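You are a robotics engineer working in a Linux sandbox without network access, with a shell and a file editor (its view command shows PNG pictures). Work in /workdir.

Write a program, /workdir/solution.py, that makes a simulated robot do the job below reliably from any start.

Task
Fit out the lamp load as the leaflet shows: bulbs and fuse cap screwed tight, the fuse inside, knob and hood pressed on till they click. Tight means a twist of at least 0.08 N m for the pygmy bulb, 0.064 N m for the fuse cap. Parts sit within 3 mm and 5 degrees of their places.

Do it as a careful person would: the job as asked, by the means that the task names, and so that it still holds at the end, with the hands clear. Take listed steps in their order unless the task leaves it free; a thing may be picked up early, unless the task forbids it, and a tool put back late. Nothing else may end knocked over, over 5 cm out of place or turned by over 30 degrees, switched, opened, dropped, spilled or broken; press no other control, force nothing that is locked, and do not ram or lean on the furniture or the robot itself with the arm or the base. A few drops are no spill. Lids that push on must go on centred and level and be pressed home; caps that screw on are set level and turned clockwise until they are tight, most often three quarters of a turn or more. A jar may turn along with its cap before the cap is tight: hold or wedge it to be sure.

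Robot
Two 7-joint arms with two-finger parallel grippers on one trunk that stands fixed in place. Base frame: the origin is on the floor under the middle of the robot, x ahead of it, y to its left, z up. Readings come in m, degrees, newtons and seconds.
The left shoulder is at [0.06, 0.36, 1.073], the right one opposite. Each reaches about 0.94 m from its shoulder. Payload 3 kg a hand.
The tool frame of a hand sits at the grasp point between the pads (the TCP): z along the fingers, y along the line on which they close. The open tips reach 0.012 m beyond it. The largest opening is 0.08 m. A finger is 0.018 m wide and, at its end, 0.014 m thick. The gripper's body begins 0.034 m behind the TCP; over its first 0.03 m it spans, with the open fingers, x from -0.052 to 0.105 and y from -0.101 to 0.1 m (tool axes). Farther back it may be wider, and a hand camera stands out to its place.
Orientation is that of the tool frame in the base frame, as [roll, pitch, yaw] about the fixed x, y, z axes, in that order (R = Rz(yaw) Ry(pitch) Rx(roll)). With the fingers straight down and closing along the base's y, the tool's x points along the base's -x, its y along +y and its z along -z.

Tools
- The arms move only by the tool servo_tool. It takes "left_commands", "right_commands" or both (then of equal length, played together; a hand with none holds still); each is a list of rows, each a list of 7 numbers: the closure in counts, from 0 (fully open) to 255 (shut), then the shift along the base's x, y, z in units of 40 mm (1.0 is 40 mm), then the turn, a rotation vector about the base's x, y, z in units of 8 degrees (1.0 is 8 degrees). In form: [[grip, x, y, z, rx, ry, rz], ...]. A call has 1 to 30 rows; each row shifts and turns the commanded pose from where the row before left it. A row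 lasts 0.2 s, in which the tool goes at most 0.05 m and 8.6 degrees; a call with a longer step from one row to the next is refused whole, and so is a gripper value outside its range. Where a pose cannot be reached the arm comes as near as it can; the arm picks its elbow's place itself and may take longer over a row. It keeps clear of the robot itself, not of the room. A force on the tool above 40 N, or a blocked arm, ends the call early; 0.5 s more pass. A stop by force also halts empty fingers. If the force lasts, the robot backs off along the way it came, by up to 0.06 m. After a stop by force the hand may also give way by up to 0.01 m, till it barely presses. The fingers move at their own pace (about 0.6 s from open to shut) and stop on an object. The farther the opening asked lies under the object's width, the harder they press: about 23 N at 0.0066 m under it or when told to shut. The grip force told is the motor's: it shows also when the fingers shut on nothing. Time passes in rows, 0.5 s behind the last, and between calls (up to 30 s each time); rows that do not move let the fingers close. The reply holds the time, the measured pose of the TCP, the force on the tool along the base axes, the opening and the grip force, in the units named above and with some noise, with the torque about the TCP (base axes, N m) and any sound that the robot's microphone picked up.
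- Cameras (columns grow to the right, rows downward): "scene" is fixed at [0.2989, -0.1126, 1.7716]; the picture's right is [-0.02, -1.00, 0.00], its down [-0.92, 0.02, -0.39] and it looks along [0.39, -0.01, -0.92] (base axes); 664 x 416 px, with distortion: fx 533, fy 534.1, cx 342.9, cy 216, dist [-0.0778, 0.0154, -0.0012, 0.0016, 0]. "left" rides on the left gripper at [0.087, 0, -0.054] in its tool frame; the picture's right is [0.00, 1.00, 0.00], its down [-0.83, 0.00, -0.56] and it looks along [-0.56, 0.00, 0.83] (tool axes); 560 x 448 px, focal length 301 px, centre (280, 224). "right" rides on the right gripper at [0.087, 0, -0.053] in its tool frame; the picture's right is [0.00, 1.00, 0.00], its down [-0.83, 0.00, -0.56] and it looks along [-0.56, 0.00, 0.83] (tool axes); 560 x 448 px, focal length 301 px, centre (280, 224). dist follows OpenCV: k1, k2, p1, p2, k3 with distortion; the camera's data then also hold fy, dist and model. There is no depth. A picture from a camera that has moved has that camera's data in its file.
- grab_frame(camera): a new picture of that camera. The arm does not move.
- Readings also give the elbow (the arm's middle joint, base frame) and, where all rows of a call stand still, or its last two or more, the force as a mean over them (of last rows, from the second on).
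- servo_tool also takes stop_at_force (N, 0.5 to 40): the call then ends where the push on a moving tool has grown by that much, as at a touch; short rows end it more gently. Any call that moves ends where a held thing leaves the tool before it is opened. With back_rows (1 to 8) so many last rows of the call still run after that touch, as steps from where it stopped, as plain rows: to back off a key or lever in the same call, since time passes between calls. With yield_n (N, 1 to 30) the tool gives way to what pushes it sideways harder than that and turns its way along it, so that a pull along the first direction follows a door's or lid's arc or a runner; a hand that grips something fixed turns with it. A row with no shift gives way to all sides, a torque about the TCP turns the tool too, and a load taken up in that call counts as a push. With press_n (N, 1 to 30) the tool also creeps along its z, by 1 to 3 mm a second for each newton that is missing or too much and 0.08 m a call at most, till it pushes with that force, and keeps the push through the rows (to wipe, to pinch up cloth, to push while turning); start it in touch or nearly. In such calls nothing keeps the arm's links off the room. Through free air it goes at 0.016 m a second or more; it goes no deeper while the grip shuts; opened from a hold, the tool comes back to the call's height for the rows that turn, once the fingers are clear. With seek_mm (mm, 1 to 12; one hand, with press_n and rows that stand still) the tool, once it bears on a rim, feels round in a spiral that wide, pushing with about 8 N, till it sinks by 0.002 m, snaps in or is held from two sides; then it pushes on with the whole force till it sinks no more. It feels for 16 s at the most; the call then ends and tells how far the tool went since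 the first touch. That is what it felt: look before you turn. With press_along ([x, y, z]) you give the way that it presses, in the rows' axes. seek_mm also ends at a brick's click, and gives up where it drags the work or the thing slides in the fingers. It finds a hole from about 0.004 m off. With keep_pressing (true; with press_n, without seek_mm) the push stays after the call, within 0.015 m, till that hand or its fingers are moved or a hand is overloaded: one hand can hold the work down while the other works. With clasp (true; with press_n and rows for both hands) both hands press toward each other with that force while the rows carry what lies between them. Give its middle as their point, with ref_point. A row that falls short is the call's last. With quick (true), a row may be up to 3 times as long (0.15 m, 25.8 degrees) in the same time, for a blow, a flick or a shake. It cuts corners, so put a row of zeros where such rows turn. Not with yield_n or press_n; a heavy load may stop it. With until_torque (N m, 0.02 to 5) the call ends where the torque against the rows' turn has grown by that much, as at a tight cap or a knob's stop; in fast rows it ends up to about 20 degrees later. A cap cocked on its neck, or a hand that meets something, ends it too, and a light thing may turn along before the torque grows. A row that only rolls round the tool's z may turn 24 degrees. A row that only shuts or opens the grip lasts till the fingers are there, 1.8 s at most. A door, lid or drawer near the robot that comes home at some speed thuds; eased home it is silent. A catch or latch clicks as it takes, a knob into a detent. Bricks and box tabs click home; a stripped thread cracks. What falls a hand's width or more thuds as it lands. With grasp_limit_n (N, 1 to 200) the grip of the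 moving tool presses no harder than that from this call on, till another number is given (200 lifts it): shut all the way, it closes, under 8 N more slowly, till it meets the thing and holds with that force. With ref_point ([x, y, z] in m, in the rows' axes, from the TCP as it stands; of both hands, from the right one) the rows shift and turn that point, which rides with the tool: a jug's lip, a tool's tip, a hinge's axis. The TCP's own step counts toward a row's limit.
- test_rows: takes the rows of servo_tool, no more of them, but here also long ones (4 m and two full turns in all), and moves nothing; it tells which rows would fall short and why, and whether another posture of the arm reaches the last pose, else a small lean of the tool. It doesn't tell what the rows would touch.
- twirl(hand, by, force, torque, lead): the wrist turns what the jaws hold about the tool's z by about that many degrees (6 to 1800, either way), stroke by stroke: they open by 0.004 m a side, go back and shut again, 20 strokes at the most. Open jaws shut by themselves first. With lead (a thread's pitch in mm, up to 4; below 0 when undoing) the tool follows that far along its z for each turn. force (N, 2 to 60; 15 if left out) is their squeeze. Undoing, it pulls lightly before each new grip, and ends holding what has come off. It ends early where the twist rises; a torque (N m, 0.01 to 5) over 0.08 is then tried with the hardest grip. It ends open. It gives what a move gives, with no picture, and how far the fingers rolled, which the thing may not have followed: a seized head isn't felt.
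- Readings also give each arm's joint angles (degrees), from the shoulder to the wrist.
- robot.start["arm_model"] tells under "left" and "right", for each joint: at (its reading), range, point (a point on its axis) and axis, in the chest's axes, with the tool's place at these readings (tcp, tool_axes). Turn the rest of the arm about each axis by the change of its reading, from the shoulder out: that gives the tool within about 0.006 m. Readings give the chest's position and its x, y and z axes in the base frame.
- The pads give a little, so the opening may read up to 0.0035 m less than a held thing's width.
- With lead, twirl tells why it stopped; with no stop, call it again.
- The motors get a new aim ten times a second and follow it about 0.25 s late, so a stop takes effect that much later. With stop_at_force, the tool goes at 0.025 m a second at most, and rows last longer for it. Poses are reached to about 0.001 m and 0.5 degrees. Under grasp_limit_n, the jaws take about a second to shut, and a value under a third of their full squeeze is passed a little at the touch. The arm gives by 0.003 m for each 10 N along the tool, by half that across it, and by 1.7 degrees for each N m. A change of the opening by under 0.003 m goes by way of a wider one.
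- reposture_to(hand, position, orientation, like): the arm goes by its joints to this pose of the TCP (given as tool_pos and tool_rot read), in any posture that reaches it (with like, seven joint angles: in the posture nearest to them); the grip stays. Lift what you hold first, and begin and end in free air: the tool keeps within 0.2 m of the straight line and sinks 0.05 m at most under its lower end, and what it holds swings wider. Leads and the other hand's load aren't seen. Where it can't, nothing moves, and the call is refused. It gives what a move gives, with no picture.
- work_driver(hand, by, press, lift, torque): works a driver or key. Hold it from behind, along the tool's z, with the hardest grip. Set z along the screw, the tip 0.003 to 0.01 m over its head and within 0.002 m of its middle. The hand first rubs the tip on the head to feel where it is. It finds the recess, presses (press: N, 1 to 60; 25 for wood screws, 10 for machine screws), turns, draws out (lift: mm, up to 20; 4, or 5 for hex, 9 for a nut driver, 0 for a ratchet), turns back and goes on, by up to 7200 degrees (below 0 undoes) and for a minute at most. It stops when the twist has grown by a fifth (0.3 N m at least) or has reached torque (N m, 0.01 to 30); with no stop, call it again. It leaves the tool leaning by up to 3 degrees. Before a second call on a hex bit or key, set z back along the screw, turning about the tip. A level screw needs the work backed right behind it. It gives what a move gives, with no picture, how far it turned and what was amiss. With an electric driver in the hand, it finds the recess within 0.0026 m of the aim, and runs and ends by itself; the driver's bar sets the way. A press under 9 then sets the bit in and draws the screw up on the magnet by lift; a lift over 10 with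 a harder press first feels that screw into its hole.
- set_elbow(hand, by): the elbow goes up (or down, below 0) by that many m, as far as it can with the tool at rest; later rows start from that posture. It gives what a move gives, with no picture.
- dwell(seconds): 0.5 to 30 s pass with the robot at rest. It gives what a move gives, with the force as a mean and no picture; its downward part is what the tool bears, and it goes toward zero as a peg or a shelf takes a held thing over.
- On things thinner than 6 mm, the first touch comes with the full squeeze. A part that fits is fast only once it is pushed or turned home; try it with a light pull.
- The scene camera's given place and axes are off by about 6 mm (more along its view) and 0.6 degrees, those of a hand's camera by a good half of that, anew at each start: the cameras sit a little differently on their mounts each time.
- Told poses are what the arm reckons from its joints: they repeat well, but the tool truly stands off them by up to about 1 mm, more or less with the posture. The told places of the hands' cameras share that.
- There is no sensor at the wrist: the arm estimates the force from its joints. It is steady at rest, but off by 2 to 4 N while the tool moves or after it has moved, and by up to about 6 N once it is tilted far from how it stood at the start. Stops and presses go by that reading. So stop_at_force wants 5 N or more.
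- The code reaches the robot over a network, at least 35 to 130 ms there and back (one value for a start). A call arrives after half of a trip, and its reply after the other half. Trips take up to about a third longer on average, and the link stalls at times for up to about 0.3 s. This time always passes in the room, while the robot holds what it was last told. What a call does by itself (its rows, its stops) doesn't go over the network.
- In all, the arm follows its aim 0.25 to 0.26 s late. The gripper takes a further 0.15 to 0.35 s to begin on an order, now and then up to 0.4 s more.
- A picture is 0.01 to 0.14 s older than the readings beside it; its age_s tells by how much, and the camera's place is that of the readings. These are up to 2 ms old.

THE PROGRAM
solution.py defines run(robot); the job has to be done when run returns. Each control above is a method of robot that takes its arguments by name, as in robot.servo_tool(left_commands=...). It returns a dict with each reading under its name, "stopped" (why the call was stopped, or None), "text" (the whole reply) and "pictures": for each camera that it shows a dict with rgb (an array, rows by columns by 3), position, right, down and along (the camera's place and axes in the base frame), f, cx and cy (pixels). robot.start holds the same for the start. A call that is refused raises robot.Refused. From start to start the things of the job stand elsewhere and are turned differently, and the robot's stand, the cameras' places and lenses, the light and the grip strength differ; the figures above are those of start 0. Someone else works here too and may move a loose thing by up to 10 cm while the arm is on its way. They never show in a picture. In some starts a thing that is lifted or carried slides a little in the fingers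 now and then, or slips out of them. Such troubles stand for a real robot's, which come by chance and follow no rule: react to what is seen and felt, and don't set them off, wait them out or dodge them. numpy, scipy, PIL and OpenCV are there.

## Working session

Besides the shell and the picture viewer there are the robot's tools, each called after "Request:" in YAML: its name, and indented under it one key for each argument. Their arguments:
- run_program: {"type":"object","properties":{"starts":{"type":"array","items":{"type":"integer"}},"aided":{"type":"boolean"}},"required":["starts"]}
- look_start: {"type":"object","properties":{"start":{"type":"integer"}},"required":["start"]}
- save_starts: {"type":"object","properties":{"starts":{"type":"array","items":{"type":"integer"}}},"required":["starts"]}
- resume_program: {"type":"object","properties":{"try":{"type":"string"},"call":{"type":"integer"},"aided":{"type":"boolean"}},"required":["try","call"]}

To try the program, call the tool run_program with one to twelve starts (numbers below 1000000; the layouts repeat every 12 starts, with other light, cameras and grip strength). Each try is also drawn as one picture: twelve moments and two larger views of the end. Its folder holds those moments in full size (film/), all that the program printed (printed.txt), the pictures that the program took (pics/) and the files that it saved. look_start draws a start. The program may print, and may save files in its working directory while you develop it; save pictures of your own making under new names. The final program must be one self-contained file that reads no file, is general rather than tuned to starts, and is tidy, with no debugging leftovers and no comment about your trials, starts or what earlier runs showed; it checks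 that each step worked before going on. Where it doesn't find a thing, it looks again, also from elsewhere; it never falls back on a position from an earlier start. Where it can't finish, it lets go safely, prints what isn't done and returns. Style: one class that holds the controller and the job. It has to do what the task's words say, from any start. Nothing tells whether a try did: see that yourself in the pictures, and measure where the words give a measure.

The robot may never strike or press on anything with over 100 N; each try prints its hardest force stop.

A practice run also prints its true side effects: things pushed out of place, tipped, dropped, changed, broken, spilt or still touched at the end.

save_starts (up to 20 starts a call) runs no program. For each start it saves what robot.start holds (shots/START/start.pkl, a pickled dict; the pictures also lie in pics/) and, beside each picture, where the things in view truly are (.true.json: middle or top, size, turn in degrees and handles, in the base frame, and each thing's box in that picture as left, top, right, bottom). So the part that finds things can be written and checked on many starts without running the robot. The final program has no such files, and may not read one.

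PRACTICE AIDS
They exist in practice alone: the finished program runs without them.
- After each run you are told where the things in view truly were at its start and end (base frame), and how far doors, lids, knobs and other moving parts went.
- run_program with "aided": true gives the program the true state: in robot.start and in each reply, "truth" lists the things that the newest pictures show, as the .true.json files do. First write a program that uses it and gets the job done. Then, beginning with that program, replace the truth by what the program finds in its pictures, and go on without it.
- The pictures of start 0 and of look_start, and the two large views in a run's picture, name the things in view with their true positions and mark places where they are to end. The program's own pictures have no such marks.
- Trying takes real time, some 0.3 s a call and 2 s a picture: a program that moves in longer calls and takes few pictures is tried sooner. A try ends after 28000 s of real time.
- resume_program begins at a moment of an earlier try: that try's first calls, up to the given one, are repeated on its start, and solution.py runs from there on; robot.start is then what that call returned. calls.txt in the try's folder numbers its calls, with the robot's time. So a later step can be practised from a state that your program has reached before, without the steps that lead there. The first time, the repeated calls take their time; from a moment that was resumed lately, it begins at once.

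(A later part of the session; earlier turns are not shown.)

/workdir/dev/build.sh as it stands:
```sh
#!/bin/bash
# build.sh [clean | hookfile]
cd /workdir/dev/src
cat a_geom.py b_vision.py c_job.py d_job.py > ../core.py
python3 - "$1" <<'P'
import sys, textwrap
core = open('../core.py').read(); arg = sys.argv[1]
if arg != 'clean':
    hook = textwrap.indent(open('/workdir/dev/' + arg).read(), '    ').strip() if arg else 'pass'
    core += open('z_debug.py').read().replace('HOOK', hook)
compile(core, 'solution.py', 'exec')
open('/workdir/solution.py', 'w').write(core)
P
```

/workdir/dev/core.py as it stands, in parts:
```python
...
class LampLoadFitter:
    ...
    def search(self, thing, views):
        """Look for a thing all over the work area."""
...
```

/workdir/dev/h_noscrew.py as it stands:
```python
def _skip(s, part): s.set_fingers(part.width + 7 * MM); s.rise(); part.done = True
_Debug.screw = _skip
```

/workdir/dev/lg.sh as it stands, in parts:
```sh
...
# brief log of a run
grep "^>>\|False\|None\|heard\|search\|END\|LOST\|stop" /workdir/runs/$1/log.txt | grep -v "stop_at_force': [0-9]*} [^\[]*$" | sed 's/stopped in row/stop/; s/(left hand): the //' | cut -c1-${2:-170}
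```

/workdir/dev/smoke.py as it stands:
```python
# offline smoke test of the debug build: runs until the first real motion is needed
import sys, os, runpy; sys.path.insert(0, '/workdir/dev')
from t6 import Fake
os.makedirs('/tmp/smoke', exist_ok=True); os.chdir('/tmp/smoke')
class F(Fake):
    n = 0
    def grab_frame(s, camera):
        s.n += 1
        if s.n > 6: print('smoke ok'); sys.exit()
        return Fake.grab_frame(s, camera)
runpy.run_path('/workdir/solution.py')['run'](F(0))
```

Request:
run_program:
  starts: [1,2]
  aided: true

```text
start 1: the program ran to its end; ended at 636 s after 316 calls; force stops 0; side effects: none; picture: runs/019_start1/film.png
truly, at the start (base frame, m): slim fuse middle [0.876, 0.194, 0.76], turned -97.0 degrees; pygmy bulb middle [0.736, 0.211, 0.771], turned -97.0 degrees; pygmy bulb middle [0.782, 0.205, 0.771], turned -97.0 degrees; pygmy bulb middle [0.829, 0.2, 0.771], turned -97.0 degrees; fuse cap middle [0.697, 0.14, 0.753], turned -66.0 degrees; cream knob middle [0.697, 0.068, 0.749], turned -98.0 degrees; amber hood middle [0.741, -0.094, 0.78], turned 5.0 degrees; soldering iron middle [0.66, 0.5, 0.802], turned 0.0 degrees; iron cord middle [0.658, 0.429, 0.767]; iron rest middle [0.671, 0.5, 0.789], turned -90.0 degrees; leaflet middle [0.899, -0.383, 0.873], turned -90.0 degrees
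truly, at the end (base frame, m): pygmy bulb middle [0.814, 0.013, 0.816], turned 125.0 degrees; pygmy bulb middle [0.817, 0.101, 0.816], turned 121.0 degrees; pygmy bulb middle [0.815, 0.057, 0.816], turned 74.0 degrees; fuse cap middle [0.766, 0.117, 0.801], turned -20.0 degrees; cream knob middle [0.763, 0.001, 0.79], turned -89.0 degrees; amber hood middle [0.815, 0.057, 0.817], turned -91.0 degrees; iron cord middle [0.658, 0.429, 0.767]; bulb rack middle [0.805, 0.202, 0.748], turned -97.0 degrees; lamp load case middle [0.793, 0.058, 0.772], turned -92.0 degrees; iron rest middle [0.671, 0.5, 0.789], turned -90.0 degrees
truly, parts that move: top drawer unit drawer slides from 0 (shut) to 485 (open) mm: 0 at the start, 0 to 0 on the way, 0 at the end; temperature dial turns from 0 (shut) to 240 (open) degrees: 0 at the start, 0 to 0 on the way, 0 at the end; bottom left parts cabinet drawer slides from 0 (shut) to 125 (open) mm: 0 at the start, 0 to 0 on the way, 0 at the end; middle drawer unit drawer slides from 0 (shut) to 485 (open) mm: 0 at the start, 0 to 0 on the way, 0 at the end
t 636 wall 671 calls 316

start 2: the program ran to its end; ended at 679 s after 329 calls; force stops 0; side effects: none; picture: runs/019_start2/film.png
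truly, at the start (base frame, m): slim fuse middle [0.868, 0.239, 0.76], turned -84.0 degrees; pygmy bulb middle [0.728, 0.226, 0.771], turned -84.0 degrees; pygmy bulb middle [0.774, 0.23, 0.771], turned -84.0 degrees; pygmy bulb middle [0.821, 0.235, 0.771], turned -84.0 degrees; fuse cap middle [0.706, 0.172, 0.753], turned -79.0 degrees; cream knob middle [0.661, 0.031, 0.749], turned -114.0 degrees; amber hood middle [0.77, -0.112, 0.78], turned -3.0 degrees; soldering iron middle [0.66, 0.5, 0.802], turned 0.0 degrees; iron cord middle [0.658, 0.429, 0.767]; iron rest middle [0.671, 0.5, 0.789], turned -90.0 degrees; bulb rack middle [0.797, 0.233, 0.748], turned -84.0 degrees; brass wool middle [0.7, 0.6, 0.783], slid to -0.0 (shut 0.0, open 0.012); temperature dial middle [0.836, 0.499, 0.79], turned to 0.0 degrees (shut 0.0, open 240.0); brass wool pot middle [0.7, 0.6, 0.775], turned -90.0 degrees; solder reel middle [0.8, 0.6, 0.771], turned -65.0 degrees; soldering station middle [0.92, 0.5, 0.807], turned -102.0 degrees
truly, at the end (base frame, m): pygmy bulb middle [0.812, 0.015, 0.816], turned 123.0 degrees; pygmy bulb middle [0.819, 0.103, 0.816], turned 131.0 degrees; pygmy bulb middle [0.816, 0.059, 0.816], turned 64.0 degrees; fuse cap middle [0.769, 0.121, 0.801], turned -8.0 degrees; cream knob middle [0.761, 0.005, 0.79], turned -97.0 degrees; amber hood middle [0.816, 0.059, 0.817], turned -94.0 degrees; iron cord middle [0.658, 0.429, 0.767]; bulb rack middle [0.797, 0.233, 0.748], turned -85.0 degrees; soldering iron middle [0.66, 0.5, 0.802], turned 0.0 degrees; lamp load case middle [0.794, 0.061, 0.772], turned -94.0 degrees; iron rest middle [0.671, 0.5, 0.789], turned -90.0 degrees
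truly, parts that move: brass wool slides from 0 (shut) to 12 (open) mm: -0 at the start, -0 to -0 on the way, -0 at the end; temperature dial turns from 0 (shut) to 240 (open) degrees: 0 at the start, 0 to 0 on the way, 0 at the end; top drawer unit drawer slides from 0 (shut) to 485 (open) mm: 0 at the start, 0 to 0 on the way, 0 at the end; middle left parts cabinet drawer slides from 0 (shut) to 125 (open) mm: 0 at the start, 0 to 0 on the way, 0 at the end; bottom left parts cabinet drawer slides from 0 (shut) to 125 (open) mm: 0 at the start, 0 to 0 on the way, 0 at the end; middle drawer unit drawer slides from 0 (shut) to 485 (open) mm: 0 at the start, 0 to 0 on the way, 0 at the end
t 678 wall 713 calls 329
```

```bash
cd /workdir/dev; awk '/^>> screw/{c++} c==1' ../runs/019_start1/log.txt | sed 's/stopped in row/stop/; s/(left hand): the //' | cut -c1-210 | head -48
```

```text
>> screw bulb #36 65s wall 84
   #37 70s servo14 {'grasp_limit_n': 15} (817.6 15.4 839.9) 20/22 F -0.2 0.0 0.0 Mz 0.13 w25.2 12.5 off 0.2 -0.1 -0.3|0.1 -0.2 0.0 
   #38 73s servo12  (817.3 15.6 838.7) 20/-74 F -0.8 1.6 0.0 Mz -0.08 w25.2 12.4 off -0.0 0.5 -0.7|0.0 -0.0 -0.1 
   #39 78s servo14 {'grasp_limit_n': 15} (817.5 15.4 839.0) 20/22 F -0.2 0.5 0.2 Mz 0.18 w25.5 12.5 off 0.1 -0.1 -0.5|-0.1 -0.3 0.2 
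   #40 80s servo12  (817.3 15.4 837.9) 20/-74 F 2.0 -0.1 -1.3 Mz -0.04 w25.5 12.4 off -0.0 0.3 -0.8|-0.0 0.1 -0.0 
   #41 85s servo14 {'grasp_limit_n': 15} (817.7 15.6 839.1) 20/22 F 0.6 -0.7 1.8 Mz 0.19 w25.2 12.3 off 0.3 0.1 0.4|0.1 -0.2 0.0 
   #42 88s servo12  (817.5 15.1 838.0) 20/-74 F -0.5 -0.6 0.1 Mz 0.03 w25.2 12.1 off 0.2 -0.0 0.1|-0.2 0.1 0.1 
   #43 grab_frame
 track case -> True 0.96/554 0.96/554 (794.9 59.1 740.5) h0.1 t0.2  err(-0.1 0.0 2.3) true yaw -90.0 tilt 0 
 height_in_seat bulb -> 53.4 0.96/554 0.96/554 0.86/86 (817.0 15.0 793.8) h-89.9 t0.2  err(-0.0 -0.1 0.7) true yaw -77.0 tilt 0 
   #44 93s servo14 {'grasp_limit_n': 15} (816.9 14.8 838.4) 20/22 F -0.2 -0.9 1.1 Mz 0.17 w25.2 12.8 off -0.0 -0.0 0.6|-0.1 -0.2 -0.2 
   #45 96s servo12  (816.8 15.6 837.2) 20/-74 F 2.4 1.9 0.3 Mz 0.03 w25.2 12.1 off 0.1 0.4 0.2|0.0 0.2 -0.2 
   #46 101s servo14 {'grasp_limit_n': 15} (817.0 15.1 837.1) 20/22 F 1.0 -0.3 0.3 Mz 0.23 w25.2 12.0 off 0.1 0.3 0.1|-0.3 -0.1 -0.1 
   #47 104s servo12  (816.7 15.2 836.0) 20/-74 F 2.8 0.0 -0.9 Mz -0.04 w25.5 13.2 off -0.0 -0.0 -0.2|-0.3 0.1 -0.2 
   #48 109s servo14 {'grasp_limit_n': 15} (816.9 15.0 836.4) 20/22 F 1.0 -1.4 -0.4 Mz 0.3 w25.5 13.2 off -0.0 0.2 0.1|-0.1 0.1 0.2 
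   #49 112s servo12  (816.8 15.1 835.3) 20/-74 F 1.1 1.2 -0.8 Mz -0.1 w25.2 13.1 off 0.1 -0.1 -0.2|-0.2 0.1 -0.3 
   #50 grab_frame
 track case -> True 0.95/568 0.95/568 (794.7 58.7 740.7) h-0.1 t0.2  err(-0.3 -0.4 2.5) true yaw -90.0 tilt 0 
 height_in_seat bulb -> 51.19 0.95/568 0.95/568 0.72/81 (816.7 14.5 791.7) h-90.1 t0.2  err(0.7 -0.6 0.6) true yaw -6.0 tilt 0 
   #51 116s servo14 {'grasp_limit_n': 15} (816.5 14.7 836.2) 20/22 F -2.8 1.6 3.3 Mz 0.12 w25.2 12.2 off -0.1 0.4 0.5|-0.2 -0.1 -0.0 
   #52 119s servo12  (816.6 15.5 835.2) 20/-74 F 3.3 1.4 -0.7 Mz -0.16 w25.2 12.7 off 0.3 0.8 0.3|-0.4 0.1 -0.2 
   #53 124s servo14 {'grasp_limit_n': 15} (817.0 15.1 835.0) 20/22 F 2.0 2.3 0.7 Mz 0.17 w25.2 13.1 off 0.4 0.8 0.1|0.1 -0.2 0.3 
   #54 127s servo12  (816.5 14.6 833.9) 20/-74 F 2.8 -0.7 -0.6 Mz -0.09 w25.2 12.5 off 0.2 -0.1 -0.2|-0.2 0.1 -0.0 
   #55 132s servo14 {'grasp_limit_n': 15} (816.5 14.8 834.8) 20/22 F 0.3 0.1 2.3 Mz -0.01 w25.5 13.2 off -0.1 0.5 0.6|0.0 -0.3 0.1 
   #56 135s servo12  (816.5 14.2 833.9) 20/-74 F 3.7 -2.0 1.4 Mz 0.12 w25.2 12.5 off 0.2 -0.5 0.5|-0.4 -0.0 -0.1 
   #57 grab_frame
 track case -> True 0.94/567 0.94/567 (794.5 58.7 740.6) h-0.4 t0.2  err(0.5 -0.4 2.4) true yaw -91.0 tilt 0 
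 height_in_seat bulb -> 48.61 0.94/567 0.94/567 0.71/77 (816.1 14.4 789.1) h-90.4 t0.2  err(0.1 -0.7 0.1) true yaw 126.0 tilt 0 
   #58 139s servo14 {'grasp_limit_n': 15} (816.4 14.7 833.4) 20/22 F 0.0 -1.1 -1.3 Mz 0.22 w25.2 12.0 off 0.3 0.5 0.3|-0.2 -0.1 0.1 
   #59 142s servo12  (816.1 14.7 833.6) 20/-74 F 1.8 -0.5 1.3 Mz 0.2 w25.2 13.1 off 0.3 0.1 0.5|-0.4 -0.0 0.0 
   #60 147s servo14 {'grasp_limit_n': 15} (816.1 14.2 833.8) 20/21 F 1.1 -0.3 1.5 Mz 0.19 w25.2 12.9 off -0.0 -0.0 0.7|0.1 -0.2 -0.1 
   #61 148s servo5 {'until_torque': 0.11} (816.0 14.3 833.7) 20/21 F -0.5 -2.3 1.2 Mz 0.18 w25.2 13.6 off 0.1 -0.0 0.6|-0.1 -0.3 39.6 ['stop 2 torque grew by the amount asked; the commanded pose is now the meas
   #62 150s servo3 {'grasp_limit_n': 15} (816.0 14.2 833.5) 20/22 F 0.4 -1.7 1.1 Mz 0.22 w25.2 12.7 off -0.1 -0.1 0.4|-0.2 0.1 0.0 
   #63 152s servo8  (816.2 14.7 833.3) 20/-38 F 0.4 1.8 0.5 Mz 0.28 w25.5 13.4 off 0.3 0.2 0.2|0.1 -0.0 0.1 
   #64 grab_frame
 track case -> True 0.92/598 0.93/598 (795.4 58.5 740.4) h-0.8 t0.1  err(0.3 -0.6 2.2) true yaw -91.0 tilt 0 
 height_in_seat bulb -> 48.92 0.92/598 0.93/598 0.81/80 (816.7 14.1 789.2) h-90.8 t0.1  err(0.7 0.1 0.2) true yaw 125.0 tilt 0 
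   #65 153s servo1  (816.1 14.5 833.4) 20/-38 F 0.8 -0.6 -0.6 Mz 0.09 w32.3 0.1 off 0.2 0.0 0.3|0.1 -0.0 0.1 
   #66 155s servo5  (816.4 14.1 877.9) 20/-38 F -0.1 -0.9 -0.7 Mz -0.04 w32.3 0.1 off 0.5 -0.4 -0.2|0.1 -0.0 0.1 
>> survey  #66 155s wall 177
   #67 157s servo8  (625.0 42.5 1063.8) -5/-0 F -0.1 0.0 0.2 Mz 0.06 w79.9 0.1 off 0.0 -0.5 0.0|-0.1 0.1 -0.2 
   #68 grab_frame
 track case -> True 0.90/336 0.90/336 (794.7 58.3 740.7) h-0.8 t0.0  err(-0.3 -0.7 2.5) true yaw -91.0 tilt 0 
 track rack -> True 0.96/161 0.95/161 (804.5 201.8 740.8) h173.2 t0.0  err(-0.5 -0.2 0.8) true yaw -97.0 tilt 0 
 track hood -> True 0.85/119 0.86/119 (741.9 -94.8 740.5) h5.1 t0.0  err(0.9 -0.8 0.5) true yaw 5.0 tilt 0 
 track bulb -> True 0.86/25 0.86/25 (781.8 204.6 744.8) h-0.4 t0.0  err(-0.2 -0.4 0.7) true yaw -97.0 tilt 0 
 track bulb -> True 0.79/25 0.79/25 (828.1 199.1 744.8) h0.1 t0.0  err(-0.9 -0.9 0.7) true yaw -97.0 tilt 0 
 track fuse cap -> True 0.89/42 0.89/42 (695.8 139.4 740.7) h0.4 t0.0  err(-1.2 -0.6 1.1) true yaw -66.0 tilt 0 
```

```bash
cd /workdir/dev; for s in 1 2; do echo == $s; grep -A2 "until_torque" ../runs/019_start$s/log.txt | grep -v grasp_limit | grep -v '^--' | sed 's/stopped in row/stop/; s/(left hand): the //' | cut -c1-230; grep height_in_seat ../runs/019_start$s/log.txt | cut -c1-60 | awk '{printf "%s ", $(NF-3)" "$4}'; done
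```

```text
== 1
   #61 148s servo5 {'until_torque': 0.11} (816.0 14.3 833.7) 20/21 F -0.5 -2.3 1.2 Mz 0.18 w25.2 13.6 off 0.1 -0.0 0.6|-0.1 -0.3 39.6 ['stop 2 torque grew by the amount asked; the commanded pose is now the measured one']
   #63 152s servo8  (816.2 14.7 833.3) 20/-38 F 0.4 1.8 0.5 Mz 0.28 w25.5 13.4 off 0.3 0.2 0.2|0.1 -0.0 0.1 
   #107 260s servo5 {'until_torque': 0.11} (818.1 102.4 833.3) 20/14 F 1.7 -0.1 1.4 Mz 0.26 w25.5 13.1 off 0.1 0.5 -0.1|0.1 0.1 24.9 ['stop 4 torque grew by the amount asked; the commanded pose is now the measured one']
   #109 264s servo8  (818.4 102.7 833.4) 20/-31 F 1.1 2.8 -1.0 Mz 0.05 w25.2 12.0 off 0.5 0.8 0.0|-0.1 -0.3 0.0 
   #173 401s servo5 {'until_torque': 0.11} (817.7 57.4 834.0) 25/-40 F 3.3 -3.6 -0.1 Mz -0.11 w25.5 13.0 off 0.7 0.2 0.3|-0.3 -0.3 39.3 ['stop 2 torque grew by the amount asked; the commanded pose is now the measured one']
   #175 405s servo7  (816.9 57.8 834.1) 25/-91 F 4.3 1.6 -2.3 Mz 0.01 w25.5 12.8 off 0.0 0.6 0.4|-0.1 0.2 0.3 
   #249 543s servo5 {'until_torque': 0.09} (767.9 116.9 811.4) 20/6 F 1.7 0.1 0.3 Mz 0.12 w23.5 12.9 off 0.4 0.9 -0.2|-0.1 -0.1 21.4 ['stop 3 torque grew by the amount asked; the commanded pose is now the measured one']
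   #251 548s servo8  (767.8 116.4 811.6) 20/-35 F 1.4 3.7 -0.8 Mz 0.03 w23.8 13.8 off 0.3 0.5 0.0|0.0 -0.2 0.4 
0.96/554 53.4 0.95/568 51.19 0.94/567 48.61 0.92/598 48.92 0.96/582 53.03 0.94/578 50.42 0.94/572 49.17 0.84/684 48.77 0.89/491 53.52 0.87/488 51.48 0.87/545 49.39 0.87/548 48.73 0.88/585 39.73 49.0 -> 47.89 -> 47.47 -> 0.89/508 41.36 0.74/364 36.32 == 2
   #63 153s servo5 {'until_torque': 0.11} (816.1 15.3 832.0) 20/-12 F -1.2 0.3 0.4 Mz -0.12 w25.4 13.3 off 0.3 -0.2 0.1|-0.2 -0.1 6.7 ['stop 5 torque grew by the amount asked; the commanded pose is now the measured one']
   #65 160s servo8  (816.1 14.8 832.5) 20/-38 F 2.1 -3.1 -0.5 Mz 0.15 w25.4 13.4 off 0.4 -0.8 0.6|-0.2 -0.2 0.5 
   #117 281s servo5 {'until_torque': 0.11} (819.2 103.3 831.6) 20/29 F 1.0 -2.1 0.3 Mz -0.09 w25.4 13.3 off 0.8 0.2 0.2|0.2 0.2 40.1 ['stop 2 torque grew by the amount asked; the commanded pose is now the measured one']
   #119 285s servo8  (818.5 103.6 831.4) 20/-31 F -1.1 2.4 -0.1 Mz 0.15 w25.4 12.8 off 0.2 0.4 0.0|0.0 -0.3 0.1 
   #186 435s servo5 {'until_torque': 0.11} (817.8 59.0 832.9) 20/-41 F 0.4 0.0 -0.8 Mz 0.03 w25.2 12.2 off 0.3 -0.2 0.7|-0.0 -0.0 39.3 ['stop 2 torque grew by the amount asked; the commanded pose is now the measured one']
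   #188 440s servo6  (817.3 60.1 832.4) 20/-87 F 1.5 0.1 0.5 Mz -0.02 w25.0 12.2 off -0.1 0.8 0.2|-0.2 0.2 0.4 
   #261 576s servo5 {'until_torque': 0.09} (769.5 119.4 810.8) 20/-16 F 2.6 1.1 0.5 Mz 0.06 w23.6 13.1 off 0.3 0.9 0.2|-0.1 -0.4 0.3 
   #263 581s servo8  (769.7 118.8 810.5) 20/-36 F -1.1 2.1 -0.5 Mz 0.14 w23.2 12.3 off 0.6 0.4 -0.1|-0.4 -0.5 0.0 
   #270 603s servo5 {'until_torque': 0.09} (769.6 121.1 810.3) 20/-16 F 0.1 0.4 0.8 Mz -0.03 w23.4 16.9 off 0.8 1.3 -0.1|-0.3 -0.1 0.4 ['stop 5 torque grew by the amount asked; the commanded pose is now the measured one']
   #272 608s servo8  (768.7 121.7 810.1) 20/-37 F -0.7 3.8 -0.6 Mz -0.03 w23.2 15.9 off 0.0 1.8 -0.3|0.1 -0.1 -0.0 
0.96/550 53.32 0.96/558 51.18 0.97/559 49.23 0.95/568 49.0 0.98/597 52.91 0.97/596 50.63 0.95/598 48.93 0.85/698 49.39 0.92/566 53.47 0.95/575 51.8 0.93/583 49.34 0.93/594 49.2 0.86/597 39.38 0.81/348 -> 47.77 -> 47.53 -> 47.47 -> 0.87/499 41.27 0.78/234 36.43 
```

View /workdir/runs/019_start2/film.png

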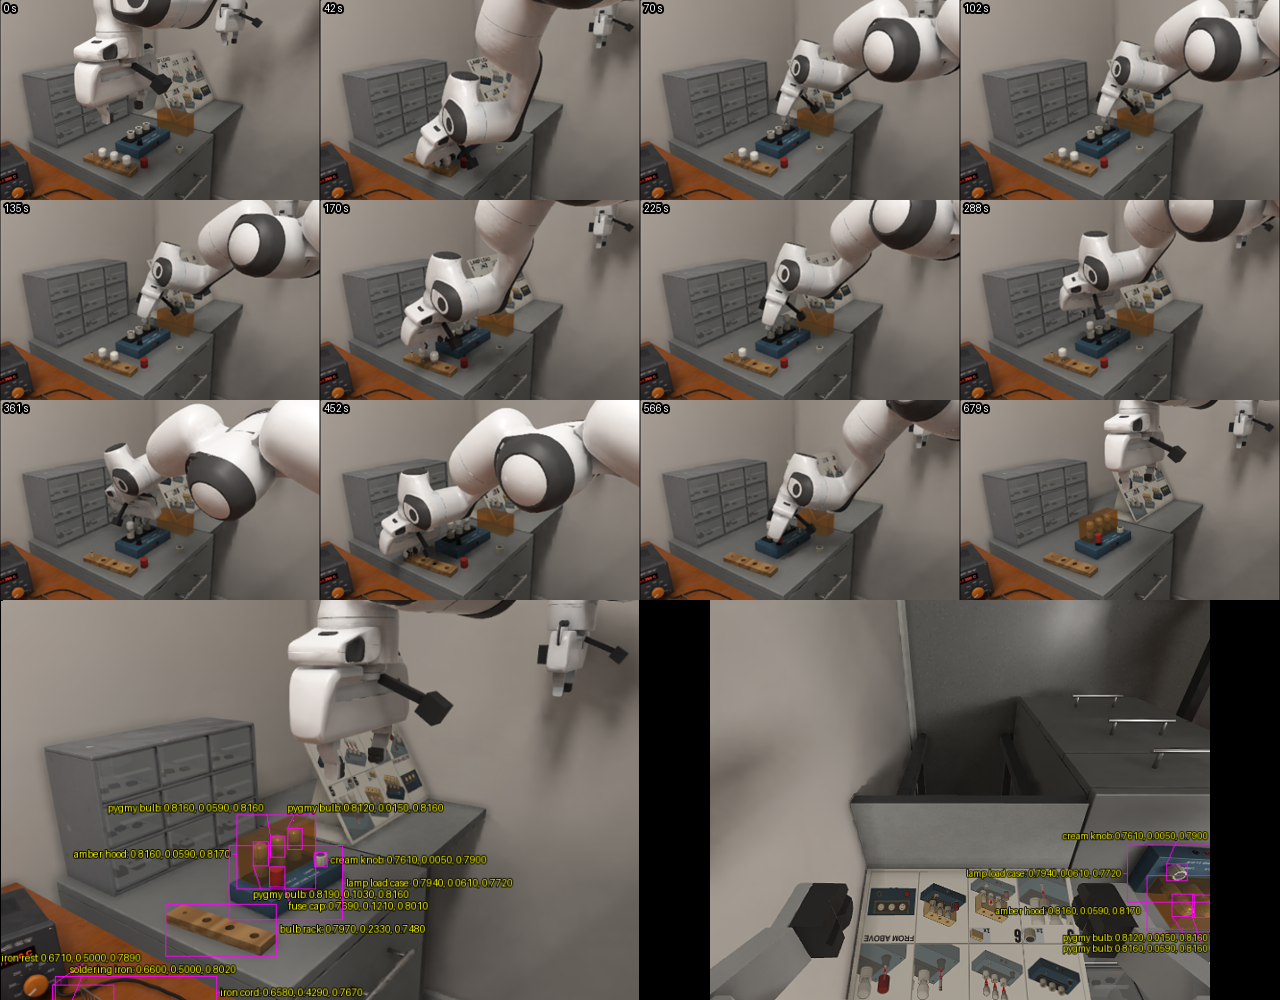

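```bash
cd /workdir/runs; cat > ../dev/inhand.py <<'E'
import sys,re
for r in sys.argv[1:]:
    out=[]; cur=None
    for l in open(f'/workdir/runs/{r}/log.txt'):
        if l.startswith('>> set_in'): cur=[l.split()[2][:4]+('c' if 'cap' in l else '')]; out.append(cur)
        m=re.search(r'track_in_hand.*-> (\w+) .*inhand \((\S+) (\S+) (\S+)\).*tilt (\S+) rel\((\S+) (\S+) (\S+)\)',l)
        if m: cur.append('%s/%s'%(m.group(8),m.group(5)))
    print(r,' | '.join(' '.join(c) for c in out))
E
python3 ../dev/inhand.py 016_start1 016_start2 016_start3 016_start4 018_start* 019_start*
```

```text
016_start1 bulb | bulb | bulb | fuse | fuse | fuse | fuse | fuse | fuse | fuse | fuse | fuse | fuse | fuse | fuse | fuse | fuse | fuse
016_start2 bulb | bulb
016_start3 bulb | bulb | bulb
016_start4 bulb
018_start10 bulb -16.4/1 -16.6/1 -16.0/0 | bulb -17.1/1 -16.7/1 | bulb -16.1/0 -16.0/0 -16.4/0 | fuse -14.5/0 -14.1/1 -14.5/0 -14.5/1 | fusec -9.8/0 -8.8/1 -9.3/1 | knob -9.0/0 -9.5/0 | hood -28.4/0 -28.7/0 -28.3/0 -29.0/0
018_start5 bulb -16.7/0 -16.4/1 -16.4/1 -16.1/0 | bulb -17.5/0 -17.3/0 | bulb -16.3/0 -16.5/0 | fuse -15.2/0 -14.4/0 | fusec -10.5/0 -10.4/1 -10.9/1 -10.5/1 | knob -10.2/0 -10.4/0 -10.3/0 | hood -28.3/0 -28.9/0 -28.4/0
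018_start6 bulb -16.0/0 -15.8/0 | bulb -15.8/0 -15.4/1 -16.1/1 -16.2/1 | bulb -15.7/0 -15.3/0 | fuse -13.4/0 -13.9/0 | fusec -8.6/0 -8.7/1 -8.7/1 -8.7/1 | knob -8.2/0 -8.7/0 -8.7/0 -8.7/0 | hood -27.7/0 -28.2/0 -27.4/0
018_start7 bulb -17.0/0 -17.1/0 -16.6/0 -16.6/0 | bulb -16.6/0 -16.8/0 | bulb -16.0/0 -16.0/0 | fuse -14.9/0 -14.5/0 | fusec -11.2/0 -11.6/1 -11.3/1 | knob -10.4/1 -10.0/0 | hood -28.9/0 -28.8/0 -29.2/0 -29.1/0
018_start8 bulb -16.2/0 -15.5/1 -15.9/1 | bulb -15.2/0 -15.3/0 | bulb -15.9/0 -15.7/0 | fuse -13.9/0 -13.9/0 -14.2/0 -13.5/1 | fusec -9.3/0 -8.8/1 -9.4/1 -9.5/1 | knob -8.3/0 -8.4/0 | hood -28.6/0 -28.9/0 -28.5/0 -28.8/0
018_start9 bulb -15.5/0 -16.4/0 -15.4/0 -15.4/0 | bulb -15.6/0 -16.2/0 | bulb -16.1/0 -16.0/0 | fuse -13.3/0 -13.6/0 | fusec -9.3/0 -8.9/0 -9.3/1 -9.3/1 | knob -8.9/1 -9.4/1 -9.7/0 -9.7/0 | hood -28.2/0 -27.9/0 -28.0/0
019_start1 bulb -19.2/0 -18.5/0 -19.2/0 -19.3/0 | bulb -18.8/0 -17.8/0 | bulb -17.1/0 -17.5/0 -17.5/1 | fuse -15.9/0 -16.2/0 -15.7/0 -15.6/0 | fusec -11.7/0 -11.4/1 -11.6/1 | knob -11.3/0 -11.6/0 -11.4/0 | hood -29.9/0 -29.7/0 -29.9/0
019_start2 bulb -15.8/0 -16.3/0 -15.6/0 -16.1/0 | bulb -16.4/0 -16.8/0 -16.3/0 -16.4/0 | bulb -15.3/0 -14.9/1 -15.6/1 | fuse -13.8/0 -13.7/0 -13.1/0 -13.3/0 | fusec -10.3/0 -9.4/1 -9.9/1 | knob -9.3/0 -8.3/0 | hood -28.1/0 -27.4/0 -27.4/0 -28.1/0
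```

```bash
cd /workdir/dev; ./build.sh h_noscrew.py; python3 smoke.py 2>&1 | tail -1
```

```text
smoke ok
```

Request:
run_program:
  starts: [20,21,22,23,24,25,26,27]
  aided: true

```text
start 20: the program ran to its end; ended at 282 s after 203 calls; force stops 0; side effects: none; picture: runs/020_start20/film.png
truly, at the start (base frame, m): slim fuse middle [0.806, 0.219, 0.76], turned -85.0 degrees; pygmy bulb middle [0.666, 0.207, 0.771], turned -85.0 degrees; pygmy bulb middle [0.713, 0.211, 0.771], turned -85.0 degrees; pygmy bulb middle [0.759, 0.215, 0.771], turned -85.0 degrees; fuse cap middle [0.705, 0.081, 0.753], turned -124.0 degrees; cream knob middle [0.671, 0.028, 0.749], turned -129.0 degrees; amber hood middle [0.737, -0.087, 0.78], turned 0.0 degrees; soldering iron middle [0.66, 0.5, 0.802], turned 0.0 degrees; iron cord middle [0.658, 0.429, 0.767]; iron rest middle [0.67, 0.5, 0.789], turned -90.0 degrees; bulb rack middle [0.735, 0.213, 0.748], turned -85.0 degrees; brass wool middle [0.7, 0.6, 0.783], slid to -0.0 (shut 0.0, open 0.012); brass wool pot middle [0.7, 0.6, 0.775], turned -90.0 degrees; leaflet middle [0.931, -0.383, 0.873], turned -92.0 degrees; temperature dial middle [0.836, 0.499, 0.79], turned to 0.0 degrees (shut 0.0, open 240.0); lamp load case middle [0.795, 0.06, 0.772], turned -90.0 degrees
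truly, at the end (base frame, m): pygmy bulb middle [0.816, 0.017, 0.822], turned -150.0 degrees; pygmy bulb middle [0.818, 0.105, 0.822], turned -143.0 degrees; pygmy bulb middle [0.817, 0.061, 0.823], turned -166.0 degrees; fuse cap middle [0.767, 0.119, 0.803], turned 176.0 degrees; cream knob middle [0.765, 0.003, 0.79], turned -109.0 degrees; amber hood middle [0.817, 0.061, 0.817], turned -90.0 degrees; bulb rack middle [0.735, 0.213, 0.748], turned -85.0 degrees; iron cord middle [0.658, 0.429, 0.767]; lamp load case middle [0.795, 0.061, 0.772], turned -91.0 degrees
truly, parts that move: brass wool slides from 0 (shut) to 12 (open) mm: -0 at the start, -0 to -0 on the way, -0 at the end; temperature dial turns from 0 (shut) to 240 (open) degrees: 0 at the start, 0 to 0 on the way, 0 at the end; soldering station switch slides from 0 (shut) to 10 (open) mm: 0 at the start, 0 to 0 on the way, 0 at the end; top drawer unit drawer slides from 0 (shut) to 485 (open) mm: 0 at the start, 0 to 0 on the way, 0 at the end; middle drawer unit drawer slides from 0 (shut) to 485 (open) mm: 0 at the start, 0 to 0 on the way, 0 at the end
t 282 wall 378 calls 203

start 21: the program ran to its end; ended at 280 s after 192 calls; force stops 0; side effects: none; picture: runs/020_start21/film.png
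truly, at the start (base frame, m): slim fuse middle [0.841, 0.243, 0.76], turned -92.0 degrees; pygmy bulb middle [0.7, 0.247, 0.771], turned -92.0 degrees; pygmy bulb middle [0.747, 0.245, 0.771], turned -92.0 degrees; pygmy bulb middle [0.794, 0.244, 0.771], turned -92.0 degrees; fuse cap middle [0.709, 0.158, 0.753], turned -88.0 degrees; cream knob middle [0.685, 0.052, 0.749], turned -103.0 degrees; amber hood middle [0.781, -0.099, 0.78], turned -8.0 degrees; iron cord middle [0.658, 0.429, 0.767]; soldering iron middle [0.66, 0.5, 0.802], turned 0.0 degrees; iron rest middle [0.67, 0.5, 0.789], turned -90.0 degrees; bulb rack middle [0.77, 0.245, 0.748], turned -92.0 degrees; lamp load case middle [0.795, 0.06, 0.772], turned -90.0 degrees; temperature dial middle [0.836, 0.499, 0.79], turned to 0.0 degrees (shut 0.0, open 240.0); brass wool middle [0.7, 0.6, 0.783], slid to -0.0 (shut 0.0, open 0.012); brass wool pot middle [0.7, 0.6, 0.775], turned -90.0 degrees; soldering station switch middle [0.855, 0.553, 0.798], slid to 0.0 (shut 0.0, open 0.01)
truly, at the end (base frame, m): pygmy bulb middle [0.817, 0.016, 0.822], turned -154.0 degrees; pygmy bulb middle [0.817, 0.104, 0.822], turned -146.0 degrees; pygmy bulb middle [0.817, 0.06, 0.823], turned -169.0 degrees; fuse cap middle [0.766, 0.118, 0.803], turned -146.0 degrees; cream knob middle [0.766, 0.002, 0.79], turned -83.0 degrees; amber hood middle [0.817, 0.06, 0.817], turned -90.0 degrees; bulb rack middle [0.77, 0.245, 0.748], turned -92.0 degrees; iron cord middle [0.658, 0.429, 0.767]; lamp load case middle [0.795, 0.06, 0.772], turned -90.0 degrees; iron rest middle [0.67, 0.5, 0.789], turned -90.0 degrees
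truly, parts that move: temperature dial turns from 0 (shut) to 240 (open) degrees: 0 at the start, 0 to 0 on the way, 0 at the end; brass wool slides from 0 (shut) to 12 (open) mm: -0 at the start, -0 to -0 on the way, -0 at the end; soldering station switch slides from 0 (shut) to 10 (open) mm: 0 at the start, 0 to 0 on the way, 0 at the end; top drawer unit drawer slides from 0 (shut) to 485 (open) mm: 0 at the start, 0 to 0 on the way, 0 at the end; middle drawer unit drawer slides from 0 (shut) to 485 (open) mm: 0 at the start, 0 to 0 on the way, 0 at the end
t 280 wall 377 calls 192

start 22: the program ran to its end; ended at 278 s after 193 calls; force stops 0; side effects: none; picture: runs/020_start22/film.png
truly, at the start (base frame, m): slim fuse middle [0.853, 0.213, 0.76], turned -85.0 degrees; pygmy bulb middle [0.713, 0.2, 0.771], turned -85.0 degrees; pygmy bulb middle [0.76, 0.204, 0.771], turned -85.0 degrees; pygmy bulb middle [0.807, 0.209, 0.771], turned -85.0 degrees; fuse cap middle [0.667, 0.139, 0.753], turned -90.0 degrees; cream knob middle [0.689, 0.059, 0.749], turned -55.0 degrees; amber hood middle [0.82, -0.088, 0.78], turned -1.0 degrees; lamp load case middle [0.795, 0.06, 0.772], turned -90.0 degrees; soldering iron middle [0.66, 0.5, 0.802], turned 0.0 degrees; iron cord middle [0.658, 0.429, 0.767]; leaflet middle [0.81, -0.384, 0.873], turned -91.0 degrees
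truly, at the end (base frame, m): pygmy bulb middle [0.818, 0.016, 0.822], turned -146.0 degrees; pygmy bulb middle [0.818, 0.104, 0.822], turned -142.0 degrees; pygmy bulb middle [0.818, 0.06, 0.823], turned -165.0 degrees; fuse cap middle [0.767, 0.119, 0.803], turned -132.0 degrees; cream knob middle [0.766, 0.003, 0.79], turned -34.0 degrees; amber hood middle [0.818, 0.06, 0.817], turned -90.0 degrees; iron cord middle [0.658, 0.429, 0.767]; bulb rack middle [0.783, 0.206, 0.748], turned -85.0 degrees; soldering iron middle [0.66, 0.5, 0.802], turned 0.0 degrees; lamp load case middle [0.796, 0.06, 0.772], turned -90.0 degrees; iron rest middle [0.671, 0.5, 0.789], turned -90.0 degrees; leaflet middle [0.81, -0.384, 0.873], turned -91.0 degrees
truly, parts that move: top drawer unit drawer slides from 0 (shut) to 485 (open) mm: 0 at the start, 0 to 0 on the way, 0 at the end; top middle parts cabinet drawer slides from 0 (shut) to 125 (open) mm: 0 at the start, 0 to 0 on the way, 0 at the end; middle middle parts cabinet drawer slides from 0 (shut) to 125 (open) mm: 0 at the start, 0 to 0 on the way, 0 at the end; top right parts cabinet drawer slides from 0 (shut) to 125 (open) mm: 0 at the start, 0 to 0 on the way, 0 at the end; middle left parts cabinet drawer slides from 0 (shut) to 125 (open) mm: 0 at the start, 0 to 0 on the way, 0 at the end; bottom left parts cabinet drawer slides from 0 (shut) to 125 (open) mm: 0 at the start, 0 to 0 on the way, 0 at the end; middle drawer unit drawer slides from 0 (shut) to 485 (open) mm: 0 at the start, 0 to 0 on the way, 0 at the end
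t 278 wall 368 calls 193

start 23: the program ran to its end; ended at 290 s after 195 calls; force stops 0; side effects: none; picture: runs/020_start23/film.png
truly, at the start (base frame, m): slim fuse middle [0.843, 0.196, 0.76], turned -91.0 degrees; pygmy bulb middle [0.702, 0.2, 0.771], turned -91.0 degrees; pygmy bulb middle [0.749, 0.198, 0.771], turned -91.0 degrees; pygmy bulb middle [0.796, 0.197, 0.771], turned -91.0 degrees; fuse cap middle [0.684, 0.086, 0.753], turned -103.0 degrees; cream knob middle [0.712, 0.008, 0.749], turned -88.0 degrees; amber hood middle [0.809, -0.099, 0.78], turned 6.0 degrees; iron cord middle [0.658, 0.429, 0.767]; soldering iron middle [0.66, 0.5, 0.802], turned 0.0 degrees; lamp load case middle [0.795, 0.06, 0.772], turned -90.0 degrees; iron rest middle [0.67, 0.5, 0.789], turned -90.0 degrees; leaflet middle [0.87, -0.384, 0.873], turned -88.0 degrees; bulb rack middle [0.772, 0.198, 0.748], turned -91.0 degrees
truly, at the end (base frame, m): pygmy bulb middle [0.817, 0.016, 0.822], turned -153.0 degrees; pygmy bulb middle [0.817, 0.104, 0.822], turned -143.0 degrees; pygmy bulb middle [0.817, 0.06, 0.823], turned -168.0 degrees; fuse cap middle [0.766, 0.118, 0.804], turned -165.0 degrees; cream knob middle [0.766, 0.002, 0.79], turned -76.0 degrees; amber hood middle [0.817, 0.06, 0.817], turned -90.0 degrees; bulb rack middle [0.772, 0.198, 0.748], turned -91.0 degrees; iron cord middle [0.658, 0.429, 0.767]; soldering iron middle [0.66, 0.5, 0.802], turned 0.0 degrees; lamp load case middle [0.795, 0.06, 0.772], turned -90.0 degrees; iron rest middle [0.67, 0.5, 0.789], turned -90.0 degrees
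truly, parts that move: top drawer unit drawer slides from 0 (shut) to 485 (open) mm: 0 at the start, 0 to 0 on the way, 0 at the end; temperature dial turns from 0 (shut) to 240 (open) degrees: 0 at the start, 0 to 0 on the way, 0 at the end; bottom left parts cabinet drawer slides from 0 (shut) to 125 (open) mm: 0 at the start, 0 to 0 on the way, 0 at the end; middle left parts cabinet drawer slides from 0 (shut) to 125 (open) mm: 0 at the start, 0 to 0 on the way, 0 at the end; middle drawer unit drawer slides from 0 (shut) to 485 (open) mm: 0 at the start, 0 to 0 on the way, 0 at the end; top middle parts cabinet drawer slides from 0 (shut) to 125 (open) mm: 0 at the start, 0 to 0 on the way, 0 at the end
t 290 wall 375 calls 195

start 24: the program ran to its end; ended at 253 s after 174 calls; force stops 0; side effects: none; picture: runs/020_start24/film.png
truly, at the start (base frame, m): slim fuse middle [0.837, 0.224, 0.76], turned -88.0 degrees; pygmy bulb middle [0.696, 0.217, 0.771], turned -88.0 degrees; pygmy bulb middle [0.743, 0.219, 0.771], turned -88.0 degrees; pygmy bulb middle [0.79, 0.221, 0.771], turned -88.0 degrees; fuse cap middle [0.681, 0.076, 0.753], turned -95.0 degrees; cream knob middle [0.687, -0.016, 0.749], turned -91.0 degrees; amber hood middle [0.751, -0.106, 0.78], turned 11.0 degrees; soldering iron middle [0.66, 0.5, 0.802], turned 0.0 degrees; iron cord middle [0.658, 0.429, 0.767]; iron rest middle [0.671, 0.5, 0.789], turned -90.0 degrees; bulb rack middle [0.766, 0.22, 0.748], turned -88.0 degrees; leaflet middle [0.899, -0.383, 0.873], turned -90.0 degrees; lamp load case middle [0.795, 0.06, 0.772], turned -90.0 degrees
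truly, at the end (base frame, m): pygmy bulb middle [0.816, 0.016, 0.822], turned -147.0 degrees; pygmy bulb middle [0.817, 0.104, 0.822], turned -143.0 degrees; pygmy bulb middle [0.817, 0.06, 0.823], turned -167.0 degrees; fuse cap middle [0.766, 0.118, 0.803], turned -152.0 degrees; cream knob middle [0.765, 0.002, 0.79], turned -71.0 degrees; amber hood middle [0.817, 0.06, 0.817], turned -91.0 degrees; bulb rack middle [0.766, 0.22, 0.748], turned -88.0 degrees; iron cord middle [0.658, 0.429, 0.767]; soldering iron middle [0.66, 0.5, 0.802], turned 0.0 degrees; lamp load case middle [0.795, 0.06, 0.772], turned -90.0 degrees; iron rest middle [0.671, 0.5, 0.789], turned -90.0 degrees
truly, parts that move: top drawer unit drawer slides from 0 (shut) to 485 (open) mm: 0 at the start, 0 to 0 on the way, 0 at the end; temperature dial turns from 0 (shut) to 240 (open) degrees: 0 at the start, 0 to 0 on the way, 0 at the end; middle drawer unit drawer slides from 0 (shut) to 485 (open) mm: 0 at the start, 0 to 0 on the way, 0 at the end
t 253 wall 331 calls 174

start 25: the program ran to its end; ended at 310 s after 217 calls; force stops 0; side effects: none; picture: runs/020_start25/film.png
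truly, at the start (base frame, m): slim fuse middle [0.876, 0.194, 0.76], turned -97.0 degrees; pygmy bulb middle [0.736, 0.211, 0.771], turned -97.0 degrees; pygmy bulb middle [0.782, 0.205, 0.771], turned -97.0 degrees; pygmy bulb middle [0.829, 0.2, 0.771], turned -97.0 degrees; fuse cap middle [0.697, 0.14, 0.753], turned -66.0 degrees; cream knob middle [0.697, 0.068, 0.749], turned -98.0 degrees; amber hood middle [0.741, -0.094, 0.78], turned 5.0 degrees; iron cord middle [0.658, 0.429, 0.767]; soldering iron middle [0.66, 0.5, 0.802], turned 0.0 degrees; iron rest middle [0.671, 0.5, 0.789], turned -90.0 degrees; bulb rack middle [0.805, 0.202, 0.748], turned -97.0 degrees; lamp load case middle [0.795, 0.06, 0.772], turned -90.0 degrees; temperature dial middle [0.836, 0.499, 0.79], turned to 0.0 degrees (shut 0.0, open 240.0); brass wool middle [0.7, 0.6, 0.783], slid to -0.0 (shut 0.0, open 0.012); brass wool pot middle [0.7, 0.6, 0.775], turned -90.0 degrees
truly, at the end (base frame, m): pygmy bulb middle [0.816, 0.016, 0.822], turned -160.0 degrees; pygmy bulb middle [0.817, 0.104, 0.822], turned -151.0 degrees; pygmy bulb middle [0.817, 0.06, 0.823], turned -157.0 degrees; fuse cap middle [0.766, 0.118, 0.804], turned -123.0 degrees; cream knob middle [0.765, 0.002, 0.79], turned -89.0 degrees; amber hood middle [0.817, 0.06, 0.817], turned -90.0 degrees; iron cord middle [0.658, 0.429, 0.767]; bulb rack middle [0.805, 0.202, 0.748], turned -97.0 degrees; lamp load case middle [0.795, 0.06, 0.772], turned -90.0 degrees
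truly, parts that move: temperature dial turns from 0 (shut) to 240 (open) degrees: 0 at the start, 0 to 0 on the way, 0 at the end; brass wool slides from 0 (shut) to 12 (open) mm: -0 at the start, -0 to -0 on the way, -0 at the end; top drawer unit drawer slides from 0 (shut) to 485 (open) mm: 0 at the start, 0 to 0 on the way, 0 at the end; bottom left parts cabinet drawer slides from 0 (shut) to 125 (open) mm: 0 at the start, 0 to 0 on the way, 0 at the end; middle drawer unit drawer slides from 0 (shut) to 485 (open) mm: 0 at the start, 0 to 0 on the way, 0 at the end
t 310 wall 406 calls 217

start 26: the program ran to its end; ended at 301 s after 209 calls; force stops 0; side effects: none; picture: runs/020_start26/film.png
truly, at the start (base frame, m): slim fuse middle [0.868, 0.239, 0.76], turned -84.0 degrees; pygmy bulb middle [0.728, 0.226, 0.771], turned -84.0 degrees; pygmy bulb middle [0.774, 0.23, 0.771], turned -84.0 degrees; pygmy bulb middle [0.821, 0.235, 0.771], turned -84.0 degrees; fuse cap middle [0.706, 0.172, 0.753], turned -79.0 degrees; cream knob middle [0.661, 0.031, 0.749], turned -114.0 degrees; amber hood middle [0.77, -0.112, 0.78], turned -3.0 degrees; soldering iron middle [0.66, 0.5, 0.802], turned 0.0 degrees; iron cord middle [0.658, 0.429, 0.767]; iron rest middle [0.671, 0.5, 0.789], turned -90.0 degrees; brass wool middle [0.7, 0.6, 0.783], slid to -0.0 (shut 0.0, open 0.012); brass wool pot middle [0.7, 0.6, 0.775], turned -90.0 degrees; bulb rack middle [0.797, 0.233, 0.748], turned -84.0 degrees; lamp load case middle [0.795, 0.06, 0.772], turned -90.0 degrees
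truly, at the end (base frame, m): pygmy bulb middle [0.817, 0.016, 0.822], turned -151.0 degrees; pygmy bulb middle [0.818, 0.104, 0.822], turned -142.0 degrees; pygmy bulb middle [0.817, 0.06, 0.823], turned -166.0 degrees; fuse cap middle [0.767, 0.119, 0.804], turned -108.0 degrees; cream knob middle [0.766, 0.003, 0.79], turned -93.0 degrees; amber hood middle [0.817, 0.06, 0.817], turned -90.0 degrees; iron cord middle [0.658, 0.429, 0.767]; bulb rack middle [0.797, 0.233, 0.748], turned -84.0 degrees; soldering iron middle [0.66, 0.5, 0.802], turned 0.0 degrees; lamp load case middle [0.795, 0.061, 0.772], turned -90.0 degrees; iron rest middle [0.671, 0.5, 0.789], turned -90.0 degrees
truly, parts that move: brass wool slides from 0 (shut) to 12 (open) mm: -0 at the start, -0 to -0 on the way, -0 at the end; top drawer unit drawer slides from 0 (shut) to 485 (open) mm: 0 at the start, 0 to 0 on the way, 0 at the end; top middle parts cabinet drawer slides from 0 (shut) to 125 (open) mm: 0 at the start, 0 to 0 on the way, 0 at the end; top right parts cabinet drawer slides from 0 (shut) to 125 (open) mm: 0 at the start, 0 to 0 on the way, 0 at the end; temperature dial turns from 0 (shut) to 240 (open) degrees: 0 at the start, 0 to 0 on the way, 0 at the end; soldering station switch slides from 0 (shut) to 10 (open) mm: 0 at the start, 0 to 0 on the way, 0 at the end; middle middle parts cabinet drawer slides from 0 (shut) to 125 (open) mm: 0 at the start, 0 to 0 on the way, 0 at the end; middle left parts cabinet drawer slides from 0 (shut) to 125 (open) mm: 0 at the start, 0 to 0 on the way, 0 at the end
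t 301 wall 386 calls 209

start 27: the program ran to its end; ended at 270 s after 174 calls; force stops 0; side effects: none; picture: runs/020_start27/film.png
truly, at the start (base frame, m): slim fuse middle [0.902, 0.216, 0.76], turned -86.0 degrees; pygmy bulb middle [0.761, 0.205, 0.771], turned -86.0 degrees; pygmy bulb middle [0.808, 0.209, 0.771], turned -86.0 degrees; pygmy bulb middle [0.855, 0.212, 0.771], turned -86.0 degrees; fuse cap middle [0.705, 0.007, 0.753], turned -110.0 degrees; cream knob middle [0.683, 0.064, 0.749], turned -86.0 degrees; amber hood middle [0.762, -0.101, 0.78], turned 6.0 degrees; soldering iron middle [0.66, 0.5, 0.802], turned 0.0 degrees; iron cord middle [0.658, 0.429, 0.767]; iron rest middle [0.671, 0.5, 0.789], turned -90.0 degrees; leaflet middle [0.867, -0.382, 0.873], turned -91.0 degrees; brass wool middle [0.7, 0.6, 0.783], slid to -0.0 (shut 0.0, open 0.012); brass wool pot middle [0.7, 0.6, 0.775], turned -90.0 degrees; bulb rack middle [0.831, 0.211, 0.748], turned -86.0 degrees
truly, at the end (base frame, m): pygmy bulb middle [0.817, 0.016, 0.822], turned -151.0 degrees; pygmy bulb middle [0.817, 0.104, 0.822], turned -142.0 degrees; pygmy bulb middle [0.817, 0.06, 0.823], turned -137.0 degrees; fuse cap middle [0.766, 0.118, 0.804], turned -155.0 degrees; cream knob middle [0.766, 0.002, 0.79], turned -67.0 degrees; amber hood middle [0.817, 0.06, 0.817], turned -90.0 degrees; iron cord middle [0.658, 0.429, 0.767]; soldering iron middle [0.66, 0.5, 0.802], turned 0.0 degrees; lamp load case middle [0.795, 0.06, 0.772], turned -90.0 degrees; bulb rack middle [0.831, 0.211, 0.748], turned -86.0 degrees; iron rest middle [0.671, 0.5, 0.789], turned -90.0 degrees
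truly, parts that move: brass wool slides from 0 (shut) to 12 (open) mm: -0 at the start, -0 to -0 on the way, -0 at the end; top drawer unit drawer slides from 0 (shut) to 485 (open) mm: 0 at the start, 0 to 0 on the way, 0 at the end; top middle parts cabinet drawer slides from 0 (shut) to 125 (open) mm: 0 at the start, 0 to 0 on the way, 0 at the end; middle middle parts cabinet drawer slides from 0 (shut) to 125 (open) mm: 0 at the start, 0 to 0 on the way, 0 at the end; top left parts cabinet drawer slides from 0 (shut) to 125 (open) mm: 0 at the start, 0 to 0 on the way, 0 at the end; top right parts cabinet drawer slides from 0 (shut) to 125 (open) mm: 0 at the start, 0 to 0 on the way, 0 at the end; bottom left parts cabinet drawer slides from 0 (shut) to 125 (open) mm: 0 at the start, 0 to 0 on the way, 0 at the end; middle left parts cabinet drawer slides from 0 (shut) to 125 (open) mm: 0 at the start, 0 to 0 on the way, 0 at the end
t 270 wall 357 calls 174
```

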